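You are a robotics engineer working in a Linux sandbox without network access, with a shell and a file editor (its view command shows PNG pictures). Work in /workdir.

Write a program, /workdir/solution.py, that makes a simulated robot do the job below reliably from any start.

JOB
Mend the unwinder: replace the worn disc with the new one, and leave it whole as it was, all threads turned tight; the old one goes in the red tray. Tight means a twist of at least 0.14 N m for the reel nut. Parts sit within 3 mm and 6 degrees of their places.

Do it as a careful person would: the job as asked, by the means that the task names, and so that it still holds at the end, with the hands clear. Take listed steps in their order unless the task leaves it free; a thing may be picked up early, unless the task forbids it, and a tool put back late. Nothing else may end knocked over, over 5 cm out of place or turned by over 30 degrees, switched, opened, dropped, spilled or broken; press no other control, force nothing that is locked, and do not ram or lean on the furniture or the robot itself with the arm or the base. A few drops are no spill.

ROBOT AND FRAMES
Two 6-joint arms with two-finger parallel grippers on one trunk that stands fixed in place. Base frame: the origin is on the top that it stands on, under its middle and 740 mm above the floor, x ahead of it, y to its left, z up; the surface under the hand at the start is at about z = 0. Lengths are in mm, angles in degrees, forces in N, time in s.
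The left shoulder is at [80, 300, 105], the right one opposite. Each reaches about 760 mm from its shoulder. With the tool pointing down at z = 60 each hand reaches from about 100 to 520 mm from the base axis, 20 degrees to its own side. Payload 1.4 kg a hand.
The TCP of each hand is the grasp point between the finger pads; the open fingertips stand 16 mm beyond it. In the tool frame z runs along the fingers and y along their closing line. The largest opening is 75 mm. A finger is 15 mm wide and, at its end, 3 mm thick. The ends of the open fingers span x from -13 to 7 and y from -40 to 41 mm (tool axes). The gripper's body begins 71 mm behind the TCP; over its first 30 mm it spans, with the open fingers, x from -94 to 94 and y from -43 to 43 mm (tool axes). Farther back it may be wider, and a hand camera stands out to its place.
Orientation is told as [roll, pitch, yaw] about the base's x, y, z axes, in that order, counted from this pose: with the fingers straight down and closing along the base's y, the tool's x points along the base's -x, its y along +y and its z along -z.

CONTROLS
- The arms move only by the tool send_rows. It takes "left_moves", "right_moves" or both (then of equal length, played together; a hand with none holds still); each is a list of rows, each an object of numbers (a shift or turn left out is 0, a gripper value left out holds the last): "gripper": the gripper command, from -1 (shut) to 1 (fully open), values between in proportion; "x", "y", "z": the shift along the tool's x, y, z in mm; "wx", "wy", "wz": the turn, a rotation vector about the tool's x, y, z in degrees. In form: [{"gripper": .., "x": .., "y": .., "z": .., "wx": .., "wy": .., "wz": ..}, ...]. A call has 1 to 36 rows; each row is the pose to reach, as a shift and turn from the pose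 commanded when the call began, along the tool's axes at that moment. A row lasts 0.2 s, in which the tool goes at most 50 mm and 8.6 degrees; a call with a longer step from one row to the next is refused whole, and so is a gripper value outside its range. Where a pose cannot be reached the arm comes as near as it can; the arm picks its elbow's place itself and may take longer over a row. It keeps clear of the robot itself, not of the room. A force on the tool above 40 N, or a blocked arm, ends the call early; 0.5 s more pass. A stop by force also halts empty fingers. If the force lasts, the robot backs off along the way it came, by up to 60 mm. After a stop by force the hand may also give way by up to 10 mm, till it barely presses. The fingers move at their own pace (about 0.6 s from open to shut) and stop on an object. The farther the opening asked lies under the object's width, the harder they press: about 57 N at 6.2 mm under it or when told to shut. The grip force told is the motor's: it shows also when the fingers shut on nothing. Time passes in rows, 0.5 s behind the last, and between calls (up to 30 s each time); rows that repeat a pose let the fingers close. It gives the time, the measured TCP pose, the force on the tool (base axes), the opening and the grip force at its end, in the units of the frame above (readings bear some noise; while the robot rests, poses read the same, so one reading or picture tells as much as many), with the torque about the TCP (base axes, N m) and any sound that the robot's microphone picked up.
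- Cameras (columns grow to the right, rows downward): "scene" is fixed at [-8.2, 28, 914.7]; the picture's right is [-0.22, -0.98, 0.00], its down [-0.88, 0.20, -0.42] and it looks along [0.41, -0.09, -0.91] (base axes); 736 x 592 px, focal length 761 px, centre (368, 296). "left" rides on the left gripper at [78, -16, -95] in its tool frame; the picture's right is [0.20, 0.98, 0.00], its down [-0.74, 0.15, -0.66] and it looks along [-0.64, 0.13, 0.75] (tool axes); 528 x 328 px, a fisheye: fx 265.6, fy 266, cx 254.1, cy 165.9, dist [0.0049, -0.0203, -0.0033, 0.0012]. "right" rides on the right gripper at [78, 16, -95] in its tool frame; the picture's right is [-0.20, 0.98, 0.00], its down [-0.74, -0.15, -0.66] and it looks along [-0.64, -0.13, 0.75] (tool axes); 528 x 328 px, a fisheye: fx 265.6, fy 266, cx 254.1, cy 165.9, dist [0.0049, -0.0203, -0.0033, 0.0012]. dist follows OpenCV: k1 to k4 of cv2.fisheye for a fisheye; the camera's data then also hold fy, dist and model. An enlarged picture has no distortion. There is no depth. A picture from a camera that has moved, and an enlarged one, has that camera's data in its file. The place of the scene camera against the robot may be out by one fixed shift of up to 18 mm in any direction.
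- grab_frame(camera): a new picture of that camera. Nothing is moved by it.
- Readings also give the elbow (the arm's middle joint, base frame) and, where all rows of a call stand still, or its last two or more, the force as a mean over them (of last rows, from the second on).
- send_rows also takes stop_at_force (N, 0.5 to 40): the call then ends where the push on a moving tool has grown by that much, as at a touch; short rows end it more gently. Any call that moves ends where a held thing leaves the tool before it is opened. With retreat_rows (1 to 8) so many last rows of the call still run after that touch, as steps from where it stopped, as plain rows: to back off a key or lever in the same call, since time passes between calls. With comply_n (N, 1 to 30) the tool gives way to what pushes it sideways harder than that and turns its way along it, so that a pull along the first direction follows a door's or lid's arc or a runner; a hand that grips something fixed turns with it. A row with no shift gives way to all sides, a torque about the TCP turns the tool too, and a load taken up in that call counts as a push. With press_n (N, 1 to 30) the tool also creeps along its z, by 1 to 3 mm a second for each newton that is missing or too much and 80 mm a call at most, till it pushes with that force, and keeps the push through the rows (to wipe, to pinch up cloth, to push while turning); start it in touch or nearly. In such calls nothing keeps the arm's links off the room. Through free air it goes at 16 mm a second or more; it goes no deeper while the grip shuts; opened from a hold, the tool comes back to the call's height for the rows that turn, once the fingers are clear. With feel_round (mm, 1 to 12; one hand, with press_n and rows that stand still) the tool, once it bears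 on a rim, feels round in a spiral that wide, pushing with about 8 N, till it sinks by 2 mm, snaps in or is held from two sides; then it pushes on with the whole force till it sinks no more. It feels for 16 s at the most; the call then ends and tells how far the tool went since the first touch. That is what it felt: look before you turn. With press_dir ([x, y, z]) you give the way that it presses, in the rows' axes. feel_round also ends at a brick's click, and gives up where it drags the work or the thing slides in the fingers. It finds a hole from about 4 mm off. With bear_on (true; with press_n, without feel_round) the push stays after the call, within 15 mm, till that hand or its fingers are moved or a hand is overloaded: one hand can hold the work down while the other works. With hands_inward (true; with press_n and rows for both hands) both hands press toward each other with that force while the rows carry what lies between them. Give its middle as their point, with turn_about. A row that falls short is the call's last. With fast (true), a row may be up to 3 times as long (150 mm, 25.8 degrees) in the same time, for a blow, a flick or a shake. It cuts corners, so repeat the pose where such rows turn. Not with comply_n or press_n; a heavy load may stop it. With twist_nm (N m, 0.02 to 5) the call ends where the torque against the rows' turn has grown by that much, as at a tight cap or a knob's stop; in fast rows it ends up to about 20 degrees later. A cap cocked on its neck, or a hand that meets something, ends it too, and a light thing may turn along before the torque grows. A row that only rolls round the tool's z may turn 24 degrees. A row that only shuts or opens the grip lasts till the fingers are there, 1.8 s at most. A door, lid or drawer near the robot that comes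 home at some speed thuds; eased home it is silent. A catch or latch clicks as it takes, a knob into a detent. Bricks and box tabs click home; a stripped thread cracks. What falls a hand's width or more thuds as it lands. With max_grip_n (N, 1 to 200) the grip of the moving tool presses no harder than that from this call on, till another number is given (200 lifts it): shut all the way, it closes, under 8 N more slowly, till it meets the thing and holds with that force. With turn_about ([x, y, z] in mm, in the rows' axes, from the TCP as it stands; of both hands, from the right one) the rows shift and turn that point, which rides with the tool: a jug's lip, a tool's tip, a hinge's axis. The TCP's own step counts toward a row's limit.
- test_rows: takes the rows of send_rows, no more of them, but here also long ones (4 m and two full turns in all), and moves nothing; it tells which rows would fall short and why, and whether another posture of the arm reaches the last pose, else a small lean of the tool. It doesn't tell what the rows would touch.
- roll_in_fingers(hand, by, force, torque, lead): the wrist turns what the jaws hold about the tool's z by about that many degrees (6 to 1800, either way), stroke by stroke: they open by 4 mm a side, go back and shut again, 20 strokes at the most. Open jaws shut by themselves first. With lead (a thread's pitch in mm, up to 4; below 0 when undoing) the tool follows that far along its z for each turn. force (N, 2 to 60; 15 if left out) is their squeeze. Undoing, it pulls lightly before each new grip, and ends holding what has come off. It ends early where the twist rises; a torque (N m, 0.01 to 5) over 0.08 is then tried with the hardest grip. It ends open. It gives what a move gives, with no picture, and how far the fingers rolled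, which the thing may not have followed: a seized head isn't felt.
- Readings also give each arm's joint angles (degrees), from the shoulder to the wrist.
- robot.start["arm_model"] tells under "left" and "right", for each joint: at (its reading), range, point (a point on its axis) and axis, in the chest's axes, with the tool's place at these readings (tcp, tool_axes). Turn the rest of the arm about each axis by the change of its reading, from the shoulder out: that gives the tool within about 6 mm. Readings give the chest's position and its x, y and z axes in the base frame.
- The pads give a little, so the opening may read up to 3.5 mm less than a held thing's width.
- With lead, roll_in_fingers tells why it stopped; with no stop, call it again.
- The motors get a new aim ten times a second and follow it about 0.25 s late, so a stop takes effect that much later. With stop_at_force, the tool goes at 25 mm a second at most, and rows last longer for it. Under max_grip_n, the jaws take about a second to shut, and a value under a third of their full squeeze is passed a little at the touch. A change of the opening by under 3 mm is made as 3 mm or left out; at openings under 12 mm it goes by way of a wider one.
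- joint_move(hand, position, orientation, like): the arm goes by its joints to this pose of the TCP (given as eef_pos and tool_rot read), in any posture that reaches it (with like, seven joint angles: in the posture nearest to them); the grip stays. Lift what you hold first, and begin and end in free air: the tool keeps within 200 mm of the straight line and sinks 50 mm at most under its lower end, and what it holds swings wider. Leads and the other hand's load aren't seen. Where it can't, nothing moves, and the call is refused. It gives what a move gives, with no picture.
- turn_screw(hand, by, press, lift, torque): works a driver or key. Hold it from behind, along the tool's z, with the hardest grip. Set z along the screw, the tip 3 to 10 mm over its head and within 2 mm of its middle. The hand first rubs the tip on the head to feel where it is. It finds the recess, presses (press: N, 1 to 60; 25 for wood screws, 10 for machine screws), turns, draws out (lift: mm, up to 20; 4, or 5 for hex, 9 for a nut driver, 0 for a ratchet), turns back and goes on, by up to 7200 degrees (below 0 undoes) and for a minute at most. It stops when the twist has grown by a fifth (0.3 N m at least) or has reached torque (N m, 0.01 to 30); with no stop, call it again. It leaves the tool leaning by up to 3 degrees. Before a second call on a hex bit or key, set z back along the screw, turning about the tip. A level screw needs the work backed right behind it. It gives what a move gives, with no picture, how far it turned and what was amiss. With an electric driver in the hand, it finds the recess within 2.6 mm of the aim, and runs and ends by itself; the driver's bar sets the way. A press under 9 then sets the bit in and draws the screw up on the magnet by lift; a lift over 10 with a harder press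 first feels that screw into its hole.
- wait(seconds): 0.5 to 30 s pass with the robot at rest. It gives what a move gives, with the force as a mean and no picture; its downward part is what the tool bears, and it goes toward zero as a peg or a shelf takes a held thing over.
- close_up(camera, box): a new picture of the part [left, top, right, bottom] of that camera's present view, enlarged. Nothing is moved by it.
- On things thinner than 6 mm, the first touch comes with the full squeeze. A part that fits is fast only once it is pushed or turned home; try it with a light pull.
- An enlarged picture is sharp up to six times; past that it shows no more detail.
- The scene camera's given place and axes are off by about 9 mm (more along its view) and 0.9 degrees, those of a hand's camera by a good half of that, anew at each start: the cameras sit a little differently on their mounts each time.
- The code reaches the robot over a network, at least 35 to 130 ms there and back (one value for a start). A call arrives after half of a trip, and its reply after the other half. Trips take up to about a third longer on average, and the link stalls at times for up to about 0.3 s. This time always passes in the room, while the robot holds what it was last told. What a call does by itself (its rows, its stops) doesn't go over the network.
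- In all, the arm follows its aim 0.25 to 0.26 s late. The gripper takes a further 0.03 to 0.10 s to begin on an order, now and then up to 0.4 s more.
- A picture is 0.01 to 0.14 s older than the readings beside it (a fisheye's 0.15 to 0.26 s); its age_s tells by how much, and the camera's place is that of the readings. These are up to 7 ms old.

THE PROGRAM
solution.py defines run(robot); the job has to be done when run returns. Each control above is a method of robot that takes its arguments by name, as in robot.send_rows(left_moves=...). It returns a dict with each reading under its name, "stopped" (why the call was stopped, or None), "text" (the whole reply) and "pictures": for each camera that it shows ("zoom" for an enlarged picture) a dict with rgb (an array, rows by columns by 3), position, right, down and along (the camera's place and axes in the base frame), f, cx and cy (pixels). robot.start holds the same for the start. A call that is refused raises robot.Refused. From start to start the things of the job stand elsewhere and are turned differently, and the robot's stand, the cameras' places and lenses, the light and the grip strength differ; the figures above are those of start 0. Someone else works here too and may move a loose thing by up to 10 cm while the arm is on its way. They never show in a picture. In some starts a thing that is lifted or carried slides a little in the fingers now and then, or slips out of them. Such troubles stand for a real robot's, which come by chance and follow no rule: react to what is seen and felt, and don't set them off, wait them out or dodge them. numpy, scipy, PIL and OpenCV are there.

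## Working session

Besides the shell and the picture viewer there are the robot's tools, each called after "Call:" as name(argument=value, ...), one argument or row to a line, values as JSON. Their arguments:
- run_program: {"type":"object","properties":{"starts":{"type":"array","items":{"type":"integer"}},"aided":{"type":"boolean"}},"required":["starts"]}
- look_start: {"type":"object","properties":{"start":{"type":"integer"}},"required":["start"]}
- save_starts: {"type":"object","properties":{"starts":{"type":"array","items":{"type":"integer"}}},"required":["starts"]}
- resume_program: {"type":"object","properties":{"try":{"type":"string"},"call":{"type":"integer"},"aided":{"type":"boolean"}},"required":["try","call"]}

Start 0 reads:
time_s: 0.0
left_eef_pos: [397.4, 294.0, 114.6]
left_tool_rot: [-0.5, 0.7, 0.2]
left_wrist_force: [-0.5, 0.4, -0.5]
left_moment: [0.0, -0.01, -0.03]
left_opening: 75.0
left_finger_force: 0.0
left_joint angles: [0.6, 25.2, 0.0, 76.2, 79.3, 89.5, 0.8]
left_elbow: [191.9, 299.1, 344.0]
right_eef_pos: [398.4, -293.9, 122.1]
right_tool_rot: [0.6, 1.1, -0.3]
right_wrist_force: [0.0, -0.6, 0.2]
right_moment: [-0.03, -0.01, -0.03]
right_opening: 75.0
right_finger_force: 0.0
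right_joint angles: [0.6, 25.9, 0.0, 73.5, 81.6, 89.4, 0.9]
right_elbow: [194.9, -298.9, 342.8]
chest position: [-0.0, 0.1, 104.8]
chest axes: [[1.0, 0.0, 0.0], [0.0, 1.0, 0.0], [0.0, 0.0, 1.0]]
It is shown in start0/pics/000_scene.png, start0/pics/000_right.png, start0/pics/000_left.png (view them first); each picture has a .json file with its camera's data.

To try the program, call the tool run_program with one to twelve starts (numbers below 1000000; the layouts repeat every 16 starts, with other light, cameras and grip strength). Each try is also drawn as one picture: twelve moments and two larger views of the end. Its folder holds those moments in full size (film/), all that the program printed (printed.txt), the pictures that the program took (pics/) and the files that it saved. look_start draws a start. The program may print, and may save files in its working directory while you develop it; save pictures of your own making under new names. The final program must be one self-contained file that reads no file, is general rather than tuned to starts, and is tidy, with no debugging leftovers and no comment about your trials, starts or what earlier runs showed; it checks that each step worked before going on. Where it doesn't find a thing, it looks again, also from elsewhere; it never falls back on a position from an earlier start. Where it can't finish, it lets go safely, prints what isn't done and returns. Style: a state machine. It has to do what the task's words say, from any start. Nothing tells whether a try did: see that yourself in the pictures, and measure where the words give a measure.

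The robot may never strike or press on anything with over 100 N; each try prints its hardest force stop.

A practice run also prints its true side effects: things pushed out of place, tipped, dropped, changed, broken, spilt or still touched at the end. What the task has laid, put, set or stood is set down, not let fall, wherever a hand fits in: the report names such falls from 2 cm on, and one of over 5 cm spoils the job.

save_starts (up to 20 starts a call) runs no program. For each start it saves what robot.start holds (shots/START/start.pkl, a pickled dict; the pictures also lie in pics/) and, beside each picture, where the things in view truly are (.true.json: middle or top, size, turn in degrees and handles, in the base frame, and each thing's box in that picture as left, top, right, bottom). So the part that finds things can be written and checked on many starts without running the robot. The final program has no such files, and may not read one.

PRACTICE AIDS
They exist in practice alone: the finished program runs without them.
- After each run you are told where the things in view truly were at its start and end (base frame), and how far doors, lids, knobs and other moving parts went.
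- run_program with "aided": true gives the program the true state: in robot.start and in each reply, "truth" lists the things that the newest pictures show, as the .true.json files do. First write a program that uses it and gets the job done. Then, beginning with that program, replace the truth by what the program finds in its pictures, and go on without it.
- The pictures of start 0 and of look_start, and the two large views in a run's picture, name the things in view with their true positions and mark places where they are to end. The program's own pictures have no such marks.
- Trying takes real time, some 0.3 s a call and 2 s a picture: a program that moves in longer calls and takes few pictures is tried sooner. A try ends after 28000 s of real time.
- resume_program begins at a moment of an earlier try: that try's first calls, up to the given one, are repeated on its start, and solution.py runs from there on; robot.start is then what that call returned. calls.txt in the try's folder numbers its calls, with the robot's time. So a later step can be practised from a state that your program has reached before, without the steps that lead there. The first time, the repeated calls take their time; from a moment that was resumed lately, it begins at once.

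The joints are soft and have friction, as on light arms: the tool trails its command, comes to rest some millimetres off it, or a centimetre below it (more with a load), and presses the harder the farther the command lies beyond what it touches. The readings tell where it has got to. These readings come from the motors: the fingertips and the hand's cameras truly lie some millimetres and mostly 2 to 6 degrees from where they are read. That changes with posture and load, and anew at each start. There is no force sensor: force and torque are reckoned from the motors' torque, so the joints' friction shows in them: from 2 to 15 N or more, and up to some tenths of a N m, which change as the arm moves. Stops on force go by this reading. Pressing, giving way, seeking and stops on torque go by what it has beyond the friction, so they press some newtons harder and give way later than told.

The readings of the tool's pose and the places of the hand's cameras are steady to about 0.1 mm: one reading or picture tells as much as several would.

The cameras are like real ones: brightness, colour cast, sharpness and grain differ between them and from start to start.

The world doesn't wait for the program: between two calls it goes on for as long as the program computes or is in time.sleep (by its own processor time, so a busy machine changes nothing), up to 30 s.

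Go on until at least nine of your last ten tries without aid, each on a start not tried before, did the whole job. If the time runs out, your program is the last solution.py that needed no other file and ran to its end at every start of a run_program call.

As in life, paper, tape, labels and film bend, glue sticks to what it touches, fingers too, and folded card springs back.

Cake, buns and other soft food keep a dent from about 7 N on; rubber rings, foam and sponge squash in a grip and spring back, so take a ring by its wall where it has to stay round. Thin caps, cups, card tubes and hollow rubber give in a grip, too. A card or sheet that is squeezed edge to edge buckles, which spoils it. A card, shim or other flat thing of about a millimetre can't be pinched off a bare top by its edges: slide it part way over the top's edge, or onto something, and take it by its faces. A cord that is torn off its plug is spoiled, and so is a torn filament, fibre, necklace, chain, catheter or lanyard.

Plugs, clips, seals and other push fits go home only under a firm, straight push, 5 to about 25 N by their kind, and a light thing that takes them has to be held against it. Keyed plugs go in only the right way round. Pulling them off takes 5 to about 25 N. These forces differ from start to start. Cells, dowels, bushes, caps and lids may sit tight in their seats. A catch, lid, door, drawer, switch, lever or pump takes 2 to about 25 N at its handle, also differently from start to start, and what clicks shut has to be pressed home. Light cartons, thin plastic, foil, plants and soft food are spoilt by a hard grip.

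```bash
cd /workdir; ls -laR . | head -50; cat start0/pics/*.json; nproc; free -g; python3 -V
```

```text
.:
total 16
drwxr-xr-x  4 agent agent 4096 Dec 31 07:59 .
drwxr-xr-x 22 root  root  4096 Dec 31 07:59 ..
drwxr-xr-x  2 agent agent 4096 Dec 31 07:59 pics
drwxr-xr-x  3 agent agent 4096 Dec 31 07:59 start0

./pics:
total 8
drwxr-xr-x 2 agent agent 4096 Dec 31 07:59 .
drwxr-xr-x 4 agent agent 4096 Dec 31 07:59 ..

./start0:
total 12
drwxr-xr-x 3 agent agent 4096 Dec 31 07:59 .
drwxr-xr-x 4 agent agent 4096 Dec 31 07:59 ..
drwxr-xr-x 2 agent agent 4096 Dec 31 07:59 pics

./start0/pics:
total 1000
drwxr-xr-x 2 agent agent   4096 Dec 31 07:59 .
drwxr-xr-x 3 agent agent   4096 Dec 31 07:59 ..
-rw-r--r-- 1 agent agent    273 Jan  1  1970 000_left.json
-rw-r--r-- 1 agent agent 251306 Jan  1  1970 000_left.png
-rw-r--r-- 1 agent agent    274 Jan  1  1970 000_right.json
-rw-r--r-- 1 agent agent 207625 Jan  1  1970 000_right.png
-rw-r--r-- 1 agent agent    193 Jan  1  1970 000_scene.json
-rw-r--r-- 1 agent agent 536631 Jan  1  1970 000_scene.png
{"position": [320.9, 278.7, 211.0], "right": [-0.2066, 0.9785, -0.0053], "down": [0.7466, 0.1611, 0.6455], "along": [0.6323, 0.1294, -0.7637], "f": 265.6, "cx": 254.1, "cy": 165.9, "fy": 266.0, "dist": [0.0049, -0.0203, -0.0033, 0.0012], "model": "fisheye", "age_s": 0.196}{"position": [321.7, -278.3, 218.5], "right": [0.2078, 0.9782, 0.0076], "down": [0.7505, -0.1644, 0.6401], "along": [0.6274, -0.1273, -0.7682], "f": 265.6, "cx": 254.1, "cy": 165.9, "fy": 266.0, "dist": [0.0049, -0.0203, -0.0033, 0.0012], "model": "fisheye", "age_s": 0.187}{"position": [-8.2, 28.0, 914.7], "right": [-0.2163, -0.9763, 0.0], "down": [-0.8848, 0.196, -0.4227], "along": [0.4127, -0.0914, -0.9063], "f": 761.4, "cx": 368.0, "cy": 296.0, "age_s": 0.109}2
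               total        used        free      shared  buff/cache   available
Mem:               3           0           3           0           0           3
Swap:              0           0           0
Python 3.13.15
```

View /workdir/start0/pics/000_scene.png

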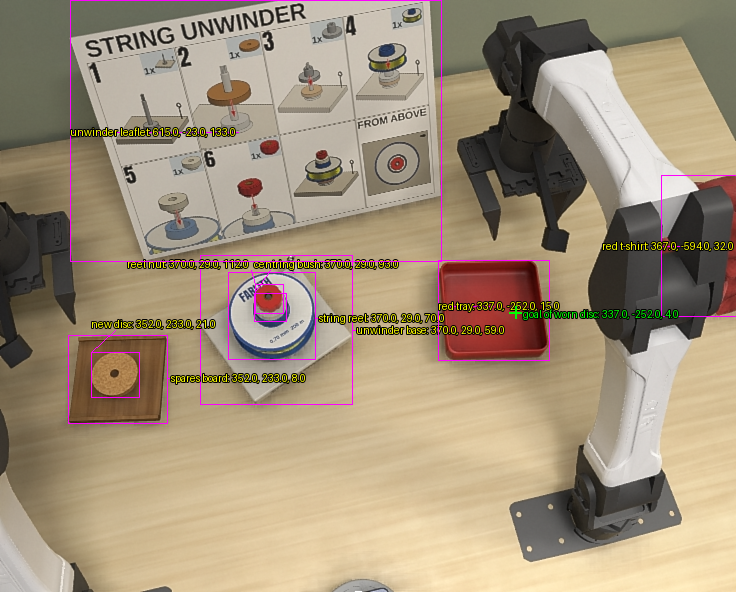

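View /workdir/start0/pics/000_right.png

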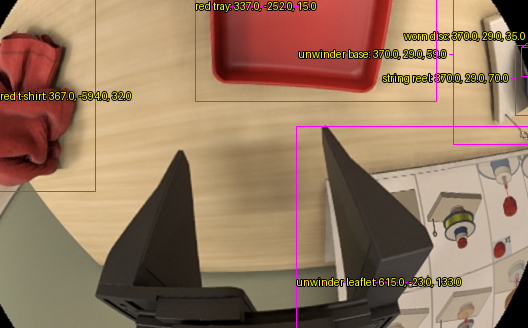

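View /workdir/start0/pics/000_left.png

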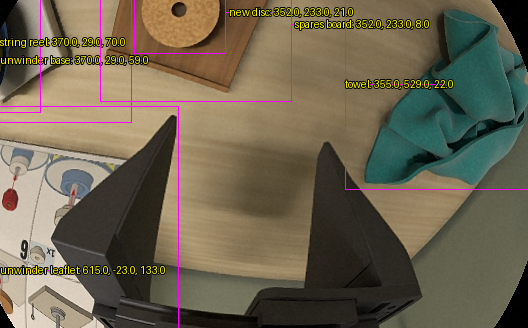

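Call:
save_starts(
  starts=[0,1,2,3,4,5,6,7,8,9,10,11,12,13,14,15],
)

```text
shots/0: start.pkl, pics/000_scene.true.json, pics/000_right.true.json, pics/000_left.true.json
shots/1: start.pkl, pics/000_scene.true.json, pics/000_right.true.json, pics/000_left.true.json
shots/2: start.pkl, pics/000_scene.true.json, pics/000_right.true.json, pics/000_left.true.json
shots/3: start.pkl, pics/000_scene.true.json, pics/000_right.true.json, pics/000_left.true.json
shots/4: start.pkl, pics/000_scene.true.json, pics/000_right.true.json, pics/000_left.true.json
shots/5: start.pkl, pics/000_scene.true.json, pics/000_right.true.json, pics/000_left.true.json
shots/6: start.pkl, pics/000_scene.true.json, pics/000_right.true.json, pics/000_left.true.json
shots/7: start.pkl, pics/000_scene.true.json, pics/000_right.true.json, pics/000_left.true.json
shots/8: start.pkl, pics/000_scene.true.json, pics/000_right.true.json, pics/000_left.true.json
shots/9: start.pkl, pics/000_scene.true.json, pics/000_right.true.json, pics/000_left.true.json
shots/10: start.pkl, pics/000_scene.true.json, pics/000_right.true.json, pics/000_left.true.json
shots/11: start.pkl, pics/000_scene.true.json, pics/000_right.true.json, pics/000_left.true.json
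shots/12: start.pkl, pics/000_scene.true.json, pics/000_right.true.json, pics/000_left.true.json
shots/13: start.pkl, pics/000_scene.true.json, pics/000_right.true.json, pics/000_left.true.json
shots/14: start.pkl, pics/000_scene.true.json, pics/000_right.true.json, pics/000_left.true.json
shots/15: start.pkl, pics/000_scene.true.json, pics/000_right.true.json, pics/000_left.true.json
```

```bash
cd /workdir; ls -R shots | head -30; cat shots/0/pics/*scene*.true.json
```

```text
shots:
0
1
10
11
12
13
14
15
2
3
4
5
6
7
8
9

shots/0:
pics
start.pkl

shots/0/pics:
000_left.json
000_left.png
000_left.true.json
000_right.json
000_right.png
000_right.true.json
000_scene.json
{"time_s": 0.0, "things": [{"name": "unwinder base", "centre": [370.0, 29.0, 59.0], "size": [150.0, 130.0, 118.0], "yaw": -66.0, "tilt": 0, "foot_top_z": [0.0, 119.0], "box": [200, 255, 352, 404]}, {"name": "new disc", "centre": [352.0, 233.0, 21.0], "size": [56.0, 53.0, 9.0], "yaw": 79.0, "tilt": 0, "foot_top_z": [16.0, 25.0], "box": [91, 352, 139, 397]}, {"name": "string reel", "centre": [370.0, 29.0, 70.0], "size": [104.0, 104.0, 44.0], "yaw": -66.0, "tilt": 0, "foot_top_z": [48.0, 92.0], "box": [228, 272, 315, 359]}, {"name": "centring bush", "centre": [370.0, 29.0, 93.0], "size": [38.0, 36.0, 19.0], "yaw": -66.0, "tilt": 0, "foot_top_z": [83.0, 102.0], "box": [254, 293, 286, 321]}, {"name": "reel nut", "centre": [370.0, 29.0, 112.0], "size": [32.0, 32.0, 18.0], "yaw": -66.0, "tilt": 0, "foot_top_z": [103.0, 121.0], "box": [255, 284, 283, 313]}, {"name": "worn disc", "centre": [370.0, 29.0, 35.0], "size": [56.0, 53.0, 9.0], "yaw": -66.0, "tilt": 0, "foot_top_z": [30.0, 39.0]}, {"name": "red tray", "top": [337.0, -252.0, 4.0], "size": [110.0, 110.0], "yaw": 79.0}, {"name": "spares board", "centre": [352.0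, 233.0, 8.0], "size": [110.0, 110.0, 16.0], "yaw": -101.0, "tilt": 0, "foot_top_z": [0.0, 16.0], "box": [68, 335, 167, 423]}, {"name": "red tray", "centre": [337.0, -252.0, 15.0], "size": [130.0, 130.0, 30.0], "yaw": -101.0, "tilt": 0, "foot_top_z": [0.0, 30.0], "box": [438, 260, 549, 360]}, {"name": "towel", "centre": [355.0, 529.0, 22.0], "corners": [[269.0, 575.0, 15.0], [291.0, 435.0, 14.0], [484.0, 438.0, 10.0], [359.0, 633.0, 18.0]], "top_z": 61.0, "own_corners": [[264.0, 512.0, 4.0], [318.0, 578.0, 4.0], [304.0, 613.0, 13.0], [484.0, 438.0, 10.0]], "lies_open": 0.25}, {"name": "red t-shirt", "centre": [367.0, -594.0, 32.0], "corners": [[268.0, -550.0, 2.0], [438.0, -694.0, 4.0], [468.0, -645.0, 4.0], [320.0, -477.0, 8.0]], "top_z": 111.0, "own_corners": [[446.0, -590.0, 1.0], [374.0, -598.0, 1.0], [318.0, -496.0, 1.0], [422.0, -671.0, 1.0]], "lies_open": 0.21, "neck": [283.0, -572.0, 5.0], "box": [661, 175, 736, 316]}, {"name": "unwinder leaflet", "centre": [615.0, -23.0, 133.0], "size": [420.0, 193.0, 265.0], "yaw": -88.0, "tilt": 0, "foot_top_z": [0.0, 265.0], "box": [70, 0, 441, 261]}]}
```

```bash
cd /workdir; python3 -c "
import json,pickle
for s in range(16):
    d=json.load(open(f'shots/{s}/pics/000_scene.true.json'))
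    print('---',s)
    for t in d['things']:
        print('  ',t['name'],t.get('centre',t.get('top')),t.get('size'),t.get('yaw'),t.get('foot_top_z'))
d=pickle.load(open('shots/0/start.pkl','rb'))
for k,v in d.items():
    if k!='pictures': print(k,v)
print({k:list(v) for k,v in d['pictures'].items()})
"
python3 -c "
from PIL import Image
for j in range(4):
    im=Image.new('RGB',(736*2,592*2))
    for i in range(4):
        im.paste(Image.open(f'shots/{4*j+i}/pics/000_scene.png'),(736*(i%2),592*(i//2)))
    im.save(f'pics/m{j}.png')
"
```

```text
--- 0
   unwinder base [370.0, 29.0, 59.0] [150.0, 130.0, 118.0] -66.0 [0.0, 119.0]
   new disc [352.0, 233.0, 21.0] [56.0, 53.0, 9.0] 79.0 [16.0, 25.0]
   string reel [370.0, 29.0, 70.0] [104.0, 104.0, 44.0] -66.0 [48.0, 92.0]
   centring bush [370.0, 29.0, 93.0] [38.0, 36.0, 19.0] -66.0 [83.0, 102.0]
   reel nut [370.0, 29.0, 112.0] [32.0, 32.0, 18.0] -66.0 [103.0, 121.0]
   worn disc [370.0, 29.0, 35.0] [56.0, 53.0, 9.0] -66.0 [30.0, 39.0]
   red tray [337.0, -252.0, 4.0] [110.0, 110.0] 79.0 None
   spares board [352.0, 233.0, 8.0] [110.0, 110.0, 16.0] -101.0 [0.0, 16.0]
   red tray [337.0, -252.0, 15.0] [130.0, 130.0, 30.0] -101.0 [0.0, 30.0]
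   towel [355.0, 529.0, 22.0] None None None
   red t-shirt [367.0, -594.0, 32.0] None None None
   unwinder leaflet [615.0, -23.0, 133.0] [420.0, 193.0, 265.0] -88.0 [0.0, 265.0]
--- 1
   unwinder base [290.0, 98.0, 59.0] [150.0, 130.0, 118.0] -118.0 [0.0, 119.0]
   new disc [422.0, 391.0, 21.0] [56.0, 53.0, 9.0] 92.0 [16.0, 25.0]
   string reel [290.0, 98.0, 70.0] [104.0, 104.0, 44.0] -118.0 [48.0, 92.0]
   centring bush [290.0, 98.0, 93.0] [38.0, 36.0, 19.0] -118.0 [83.0, 102.0]
   reel nut [290.0, 98.0, 112.0] [32.0, 32.0, 18.0] -118.0 [103.0, 121.0]
   red tray [377.0, -103.0, 4.0] [110.0, 110.0] 116.0 None
   spares board [422.0, 391.0, 8.0] [110.0, 110.0, 16.0] -88.0 [0.0, 16.0]
   red t-shirt [417.0, -444.0, 32.0] None None None
   red tray [377.0, -103.0, 15.0] [130.0, 130.0, 30.0] -64.0 [0.0, 30.0]
   unwinder leaflet [624.0, 126.0, 133.0] [420.0, 193.0, 265.0] -86.0 [0.0, 265.0]
   towel [405.0, 679.0, 22.0] None None None
--- 2
   unwinder base [293.0, 83.0, 59.0] [150.0, 130.0, 118.0] -143.0 [0.0, 119.0]
   new disc [386.0, 301.0, 21.0] [56.0, 53.0, 9.0] 107.0 [16.0, 25.0]
   string reel [293.0, 83.0, 70.0] [104.0, 104.0, 44.0] -143.0 [48.0, 92.0]
   centring bush [293.0, 83.0, 93.0] [38.0, 36.0, 19.0] -143.0 [83.0, 102.0]
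   reel nut [293.0, 83.0, 112.0] [32.0, 32.0, 18.0] -143.0 [103.0, 121.0]
   red tray [388.0, -259.0, 4.0] [110.0, 110.0] 83.0 None
   spares board [386.0, 301.0, 8.0] [110.0, 110.0, 16.0] -73.0 [0.0, 16.0]
   red tray [388.0, -259.0, 15.0] [130.0, 130.0, 30.0] -97.0 [0.0, 30.0]
   red t-shirt [367.0, -544.0, 32.0] None None None
   towel [355.0, 579.0, 22.0] None None None
   unwinder leaflet [595.0, 12.0, 133.0] [420.0, 193.0, 265.0] -90.0 [0.0, 265.0]
--- 3
   unwinder base [297.0, -123.0, 59.0] [150.0, 130.0, 118.0] -79.0 [0.0, 119.0]
   new disc [303.0, 182.0, 21.0] [56.0, 53.0, 9.0] 66.0 [16.0, 25.0]
   string reel [297.0, -123.0, 70.0] [104.0, 104.0, 44.0] -79.0 [48.0, 92.0]
   centring bush [297.0, -123.0, 93.0] [38.0, 36.0, 19.0] -79.0 [83.0, 102.0]
   reel nut [297.0, -123.0, 112.0] [32.0, 32.0, 18.0] -79.0 [103.0, 121.0]
   red tray [290.0, -332.0, 4.0] [110.0, 110.0] 66.0 None
   red tray [290.0, -332.0, 15.0] [130.0, 130.0, 30.0] -114.0 [0.0, 30.0]
   spares board [303.0, 182.0, 8.0] [110.0, 110.0, 16.0] -114.0 [0.0, 16.0]
   towel [305.0, 479.0, 22.0] None None None
   unwinder leaflet [520.0, -76.0, 133.0] [420.0, 193.0, 265.0] -89.0 [0.0, 265.0]
   red t-shirt [317.0, -644.0, 32.0] None None None
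--- 4
   unwinder base [303.0, -49.0, 59.0] [150.0, 130.0, 118.0] -152.0 [0.0, 119.0]
   new disc [470.0, 254.0, 21.0] [56.0, 53.0, 9.0] 79.0 [16.0, 25.0]
   string reel [303.0, -49.0, 70.0] [104.0, 104.0, 44.0] -152.0 [48.0, 92.0]
   centring bush [303.0, -49.0, 93.0] [38.0, 36.0, 19.0] -152.0 [83.0, 102.0]
   reel nut [303.0, -49.0, 112.0] [32.0, 32.0, 18.0] -152.0 [103.0, 121.0]
   red tray [378.0, -255.0, 4.0] [110.0, 110.0] 114.0 None
   red tray [378.0, -255.0, 15.0] [130.0, 130.0, 30.0] -66.0 [0.0, 30.0]
   spares board [470.0, 254.0, 8.0] [110.0, 110.0, 16.0] -101.0 [0.0, 16.0]
   towel [405.0, 529.0, 22.0] None None None
   unwinder leaflet [643.0, -114.0, 133.0] [420.0, 193.0, 265.0] -92.0 [0.0, 265.0]
   red t-shirt [417.0, -594.0, 32.0] None None None
--- 5
   unwinder base [351.0, -148.0, 59.0] [150.0, 130.0, 118.0] -73.0 [0.0, 119.0]
   new disc [358.0, 78.0, 21.0] [56.0, 53.0, 9.0] 101.0 [16.0, 25.0]
   string reel [351.0, -148.0, 70.0] [104.0, 104.0, 44.0] -73.0 [48.0, 92.0]
   centring bush [351.0, -148.0, 93.0] [38.0, 36.0, 19.0] -73.0 [83.0, 102.0]
   reel nut [351.0, -148.0, 112.0] [32.0, 32.0, 18.0] -73.0 [103.0, 121.0]
   red tray [311.0, -410.0, 4.0] [110.0, 110.0] 70.0 None
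   towel [305.0, 379.0, 22.0] None None None
   unwinder leaflet [557.0, -260.0, 133.0] [420.0, 193.0, 265.0] -87.0 [0.0, 265.0]
   red tray [311.0, -410.0, 15.0] [130.0, 130.0, 30.0] -110.0 [0.0, 30.0]
   spares board [358.0, 78.0, 8.0] [110.0, 110.0, 16.0] -79.0 [0.0, 16.0]
--- 6
   unwinder base [250.0, -79.0, 59.0] [150.0, 130.0, 118.0] -53.0 [0.0, 119.0]
   new disc [291.0, 127.0, 21.0] [56.0, 53.0, 9.0] 63.0 [16.0, 25.0]
   string reel [250.0, -79.0, 70.0] [104.0, 104.0, 44.0] -53.0 [48.0, 92.0]
   centring bush [250.0, -79.0, 93.0] [38.0, 36.0, 19.0] -53.0 [83.0, 102.0]
   reel nut [250.0, -79.0, 112.0] [32.0, 32.0, 18.0] -53.0 [103.0, 121.0]
   red tray [324.0, -407.0, 4.0] [110.0, 110.0] 118.0 None
   towel [355.0, 429.0, 22.0] None None None
   red tray [324.0, -407.0, 15.0] [130.0, 130.0, 30.0] -62.0 [0.0, 30.0]
   spares board [291.0, 127.0, 8.0] [110.0, 110.0, 16.0] -117.0 [0.0, 16.0]
   unwinder leaflet [580.0, -102.0, 133.0] [420.0, 193.0, 265.0] -97.0 [0.0, 265.0]
   red t-shirt [367.0, -694.0, 32.0] None None None
--- 7
   unwinder base [387.0, -72.0, 59.0] [150.0, 130.0, 118.0] -135.0 [0.0, 119.0]
   new disc [362.0, 196.0, 21.0] [56.0, 53.0, 9.0] 126.0 [16.0, 25.0]
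   string reel [387.0, -72.0, 70.0] [104.0, 104.0, 44.0] -135.0 [48.0, 92.0]
   centring bush [387.0, -72.0, 93.0] [38.0, 36.0, 19.0] -135.0 [83.0, 102.0]
   reel nut [387.0, -72.0, 112.0] [32.0, 32.0, 18.0] -135.0 [103.0, 121.0]
   red tray [382.0, -337.0, 4.0] [110.0, 110.0] 126.0 None
   red tray [382.0, -337.0, 15.0] [130.0, 130.0, 30.0] -54.0 [0.0, 30.0]
   spares board [362.0, 196.0, 8.0] [110.0, 110.0, 16.0] -54.0 [0.0, 16.0]
   towel [355.0, 479.0, 22.0] None None None
   unwinder leaflet [609.0, -60.0, 133.0] [420.0, 193.0, 265.0] -92.0 [0.0, 265.0]
   red t-shirt [367.0, -644.0, 32.0] None None None
--- 8
   unwinder base [224.0, -139.0, 59.0] [150.0, 130.0, 118.0] -163.0 [0.0, 119.0]
   new disc [317.0, 64.0, 21.0] [56.0, 53.0, 9.0] 83.0 [16.0, 25.0]
   string reel [224.0, -139.0, 70.0] [104.0, 104.0, 44.0] -163.0 [48.0, 92.0]
   centring bush [224.0, -139.0, 93.0] [38.0, 36.0, 19.0] -163.0 [83.0, 102.0]
   reel nut [224.0, -139.0, 112.0] [32.0, 32.0, 18.0] -163.0 [103.0, 121.0]
   red tray [360.0, -469.0, 4.0] [110.0, 110.0] 115.0 None
   towel [355.0, 379.0, 22.0] None None None
   red tray [360.0, -469.0, 15.0] [130.0, 130.0, 30.0] -65.0 [0.0, 30.0]
   unwinder leaflet [621.0, -156.0, 133.0] [420.0, 193.0, 265.0] -89.0 [0.0, 265.0]
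   spares board [317.0, 64.0, 8.0] [110.0, 110.0, 16.0] -97.0 [0.0, 16.0]
--- 9
   unwinder base [263.0, 118.0, 59.0] [150.0, 130.0, 118.0] -95.0 [0.0, 119.0]
   new disc [430.0, 290.0, 21.0] [56.0, 53.0, 9.0] 89.0 [16.0, 25.0]
   string reel [263.0, 118.0, 70.0] [104.0, 104.0, 44.0] -95.0 [48.0, 92.0]
   centring bush [263.0, 118.0, 93.0] [38.0, 36.0, 19.0] -95.0 [83.0, 102.0]
   reel nut [263.0, 118.0, 112.0] [32.0, 32.0, 18.0] -95.0 [103.0, 121.0]
   red tray [404.0, -227.0, 4.0] [110.0, 110.0] 111.0 None
   spares board [430.0, 290.0, 8.0] [110.0, 110.0, 16.0] -91.0 [0.0, 16.0]
   red tray [404.0, -227.0, 15.0] [130.0, 130.0, 30.0] -69.0 [0.0, 30.0]
   red t-shirt [417.0, -544.0, 32.0] None None None
   towel [405.0, 579.0, 22.0] None None None
   unwinder leaflet [621.0, -75.0, 133.0] [420.0, 193.0, 265.0] -94.0 [0.0, 265.0]
--- 10
   unwinder base [317.0, 3.0, 59.0] [150.0, 130.0, 118.0] -62.0 [0.0, 119.0]
   new disc [240.0, 272.0, 21.0] [56.0, 53.0, 9.0] 83.0 [16.0, 25.0]
   string reel [317.0, 3.0, 70.0] [104.0, 104.0, 44.0] -62.0 [48.0, 92.0]
   centring bush [317.0, 3.0, 93.0] [38.0, 36.0, 19.0] -62.0 [83.0, 102.0]
   reel nut [317.0, 3.0, 112.0] [32.0, 32.0, 18.0] -62.0 [103.0, 121.0]
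   worn disc [317.0, 3.0, 35.0] [56.0, 53.0, 9.0] -62.0 [30.0, 39.0]
   red tray [291.0, -269.0, 4.0] [110.0, 110.0] 115.0 None
   red tray [291.0, -269.0, 15.0] [130.0, 130.0, 30.0] -65.0 [0.0, 30.0]
   spares board [240.0, 272.0, 8.0] [110.0, 110.0, 16.0] -97.0 [0.0, 16.0]
   unwinder leaflet [527.0, 37.0, 133.0] [420.0, 193.0, 265.0] -90.0 [0.0, 265.0]
   red t-shirt [267.0, -544.0, 32.0] None None None
   towel [255.0, 579.0, 22.0] None None None
--- 11
   unwinder base [179.0, -97.0, 59.0] [150.0, 130.0, 118.0] -98.0 [0.0, 119.0]
   new disc [361.0, 117.0, 21.0] [56.0, 53.0, 9.0] 111.0 [16.0, 25.0]
   string reel [179.0, -97.0, 70.0] [104.0, 104.0, 44.0] -98.0 [48.0, 92.0]
   centring bush [179.0, -97.0, 93.0] [38.0, 36.0, 19.0] -98.0 [83.0, 102.0]
   reel nut [179.0, -97.0, 112.0] [32.0, 32.0, 18.0] -98.0 [103.0, 121.0]
   red tray [318.0, -360.0, 4.0] [110.0, 110.0] 123.0 None
   red tray [318.0, -360.0, 15.0] [130.0, 130.0, 30.0] -57.0 [0.0, 30.0]
   towel [355.0, 429.0, 22.0] None None None
   spares board [361.0, 117.0, 8.0] [110.0, 110.0, 16.0] -69.0 [0.0, 16.0]
   unwinder leaflet [580.0, -101.0, 133.0] [420.0, 193.0, 265.0] -92.0 [0.0, 265.0]
   red t-shirt [367.0, -694.0, 32.0] None None None
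--- 12
   unwinder base [210.0, -139.0, 59.0] [150.0, 130.0, 118.0] -133.0 [0.0, 119.0]
   new disc [290.0, 145.0, 21.0] [56.0, 53.0, 9.0] 80.0 [16.0, 25.0]
   string reel [210.0, -139.0, 70.0] [104.0, 104.0, 44.0] -133.0 [48.0, 92.0]
   centring bush [210.0, -139.0, 93.0] [38.0, 36.0, 19.0] -133.0 [83.0, 102.0]
   reel nut [210.0, -139.0, 112.0] [32.0, 32.0, 18.0] -133.0 [103.0, 121.0]
   red tray [304.0, -363.0, 4.0] [110.0, 110.0] 72.0 None
   red tray [304.0, -363.0, 15.0] [130.0, 130.0, 30.0] -108.0 [0.0, 30.0]
   towel [355.0, 429.0, 22.0] None None None
   spares board [290.0, 145.0, 8.0] [110.0, 110.0, 16.0] -100.0 [0.0, 16.0]
   unwinder leaflet [580.0, -167.0, 133.0] [420.0, 193.0, 265.0] -82.0 [0.0, 265.0]
   red t-shirt [367.0, -694.0, 32.0] None None None
--- 13
   unwinder base [201.0, -72.0, 59.0] [150.0, 130.0, 118.0] -126.0 [0.0, 119.0]
   new disc [344.0, 190.0, 21.0] [56.0, 53.0, 9.0] 94.0 [16.0, 25.0]
   string reel [201.0, -72.0, 70.0] [104.0, 104.0, 44.0] -126.0 [48.0, 92.0]
   centring bush [201.0, -72.0, 93.0] [38.0, 36.0, 19.0] -126.0 [83.0, 102.0]
   reel nut [201.0, -72.0, 112.0] [32.0, 32.0, 18.0] -126.0 [103.0, 121.0]
   red tray [317.0, -301.0, 4.0] [110.0, 110.0] 77.0 None
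   red tray [317.0, -301.0, 15.0] [130.0, 130.0, 30.0] -103.0 [0.0, 30.0]
   spares board [344.0, 190.0, 8.0] [110.0, 110.0, 16.0] -86.0 [0.0, 16.0]
   towel [355.0, 479.0, 22.0] None None None
   unwinder leaflet [609.0, -130.0, 133.0] [420.0, 193.0, 265.0] -89.0 [0.0, 265.0]
   red t-shirt [367.0, -644.0, 32.0] None None None
--- 14
   unwinder base [165.0, 2.0, 59.0] [150.0, 130.0, 118.0] -77.0 [0.0, 119.0]
   new disc [355.0, 251.0, 21.0] [56.0, 53.0, 9.0] 95.0 [16.0, 25.0]
   string reel [165.0, 2.0, 70.0] [104.0, 104.0, 44.0] -77.0 [48.0, 92.0]
   centring bush [165.0, 2.0, 93.0] [38.0, 36.0, 19.0] -77.0 [83.0, 102.0]
   reel nut [165.0, 2.0, 112.0] [32.0, 32.0, 18.0] -77.0 [103.0, 121.0]
   red tray [283.0, -253.0, 4.0] [110.0, 110.0] 102.0 None
   spares board [355.0, 251.0, 8.0] [110.0, 110.0, 16.0] -85.0 [0.0, 16.0]
   red tray [283.0, -253.0, 15.0] [130.0, 130.0, 30.0] -78.0 [0.0, 30.0]
   unwinder leaflet [514.0, -55.0, 133.0] [420.0, 193.0, 265.0] -90.0 [0.0, 265.0]
   towel [305.0, 529.0, 22.0] None None None
   red t-shirt [317.0, -594.0, 32.0] None None None
--- 15
   unwinder base [293.0, 79.0, 59.0] [150.0, 130.0, 118.0] -36.0 [0.0, 119.0]
   new disc [419.0, 375.0, 21.0] [56.0, 53.0, 9.0] 73.0 [16.0, 25.0]
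   string reel [293.0, 79.0, 70.0] [104.0, 104.0, 44.0] -36.0 [48.0, 92.0]
   centring bush [293.0, 79.0, 93.0] [38.0, 36.0, 19.0] -36.0 [83.0, 102.0]
   reel nut [293.0, 79.0, 112.0] [32.0, 32.0, 18.0] -36.0 [103.0, 121.0]
   red tray [428.0, -149.0, 4.0] [110.0, 110.0] 97.0 None
   spares board [419.0, 375.0, 8.0] [110.0, 110.0, 16.0] -107.0 [0.0, 16.0]
   red t-shirt [417.0, -444.0, 32.0] None None None
   red tray [428.0, -149.0, 15.0] [130.0, 130.0, 30.0] -83.0 [0.0, 30.0]
   unwinder leaflet [650.0, 47.0, 133.0] [420.0, 193.0, 265.0] -96.0 [0.0, 265.0]
   towel [405.0, 679.0, 22.0] None None None
stopped None
text time_s: 0.0
left_eef_pos: [397.4, 294.0, 114.6]
left_tool_rot: [-0.5, 0.7, 0.2]
left_wrist_force: [-0.5, 0.4, -0.5]
left_moment: [0.0, -0.01, -0.03]
left_opening: 75.0
left_finger_force: 0.0
left_joint angles: [0.6, 25.2, 0.0, 76.2, 79.3, 89.5, 0.8]
left_elbow: [191.9, 299.1, 344.0]
right_eef_pos: [398.4, -293.9, 122.1]
right_tool_rot: [0.6, 1.1, -0.3]
right_wrist_force: [0.0, -0.6, 0.2]
right_moment: [-0.03, -0.01, -0.03]
right_opening: 75.0
right_finger_force: 0.0
right_joint angles: [0.6, 25.9, 0.0, 73.5, 81.6, 89.4, 0.9]
right_elbow: [194.9, -298.9, 342.8]
chest position: [-0.0, 0.1, 104.8]
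chest axes: [[1.0, 0.0, 0.0], [0.0, 1.0, 0.0], [0.0, 0.0, 1.0]]
time_s 0.0
left_eef_pos [397.4, 294.0, 114.6]
left_tool_rot [-0.5, 0.7, 0.2]
left_wrist_force [-0.5, 0.4, -0.5]
left_moment [0.0, -0.01, -0.03]
left_opening 75.0
left_finger_force 0.0
left_joint angles [0.6, 25.2, 0.0, 76.2, 79.3, 89.5, 0.8]
left_elbow [191.9, 299.1, 344.0]
right_eef_pos [398.4, -293.9, 122.1]
right_tool_rot [0.6, 1.1, -0.3]
right_wrist_force [0.0, -0.6, 0.2]
right_moment [-0.03, -0.01, -0.03]
right_opening 75.0
right_finger_force 0.0
right_joint angles [0.6, 25.9, 0.0, 73.5, 81.6, 89.4, 0.9]
right_elbow [194.9, -298.9, 342.8]
chest position [-0.0, 0.1, 104.8]
chest axes [[1.0, 0.0, 0.0], [0.0, 1.0, 0.0], [0.0, 0.0, 1.0]]
arm_model {'left': {'at': [0.61, 25.21, 0.01, 76.17, 79.32, 89.46, 0.83], 'range': [[-148.0, 173.0], [-88.0, 118.0], [0.0, 0.0], [2.0, 175.0], [-88.0, 88.0], [2.0, 178.0], [-118.0, 118.0]], 'point': [[60.0, 300.0, -40.9], [80.0, 299.8, 0.0], [80.0, 299.8, 0.0], [192.5, 298.6, 238.9], [444.5, 295.9, 249.3], [483.0, 295.5, 174.8], [443.1, 295.6, 140.0]], 'axis': [[0.0, 0.0, -1.0], [0.0107, 0.9999, 0.0], [0.0, 0.0, 0.0], [0.0107, 0.9999, 0.0], [0.0107, 0.9999, 0.0], [0.9999, -0.0107, -0.0124], [0.0125, 0.0094, 0.9999]], 'slides': [False, False, False, False, False, False, False], 'tcp': [397.5, 294.2, 9.6], 'tool_axes': [[-0.9999, -0.0039, 0.0125], [-0.004, 0.9999, -0.0093], [-0.0125, -0.0094, -0.9999]]}, 'right': {'at': [0.59, 25.9, 0.0, 73.54, 81.65, 89.37, 0.86], 'range': [[-148.0, 173.0], [-88.0, 118.0], [0.0, 0.0], [2.0, 175.0], [-88.0, 88.0], [2.0, 178.0], [-118.0, 118.0]], 'point': [[60.0, -300.0, -40.9], [80.0, -299.8, 0.0], [80.0, -299.8, 0.0], [195.3, -298.6, 237.5], [446.8, -296.0, 256.6], [484.9, -295.7, 181.8], [444.7, -295.7, 147.3]], 'axis': [[0.0, 0.0, 1.0], [-0.0102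, 0.9999, 0.0], [0.0, 0.0, 0.0], [-0.0102, 0.9999, 0.0], [-0.0102, 0.9999, 0.0], [-0.9998, -0.0102, 0.0189], [-0.019, 0.0109, -0.9998]], 'slides': [False, False, False, False, False, False, False], 'tcp': [398.3, -294.0, 17.1], 'tool_axes': [[-0.9998, 0.0048, 0.019], [0.005, 0.9999, 0.0108], [-0.019, 0.0109, -0.9998]]}}
{'scene': ['position', 'right', 'down', 'along', 'f', 'cx', 'cy', 'age_s', 'rgb'], 'right': ['position', 'right', 'down', 'along', 'f', 'cx', 'cy', 'fy', 'dist', 'model', 'age_s', 'rgb'], 'left': ['position', 'right', 'down', 'along', 'f', 'cx', 'cy', 'fy', 'dist', 'model', 'age_s', 'rgb']}
```

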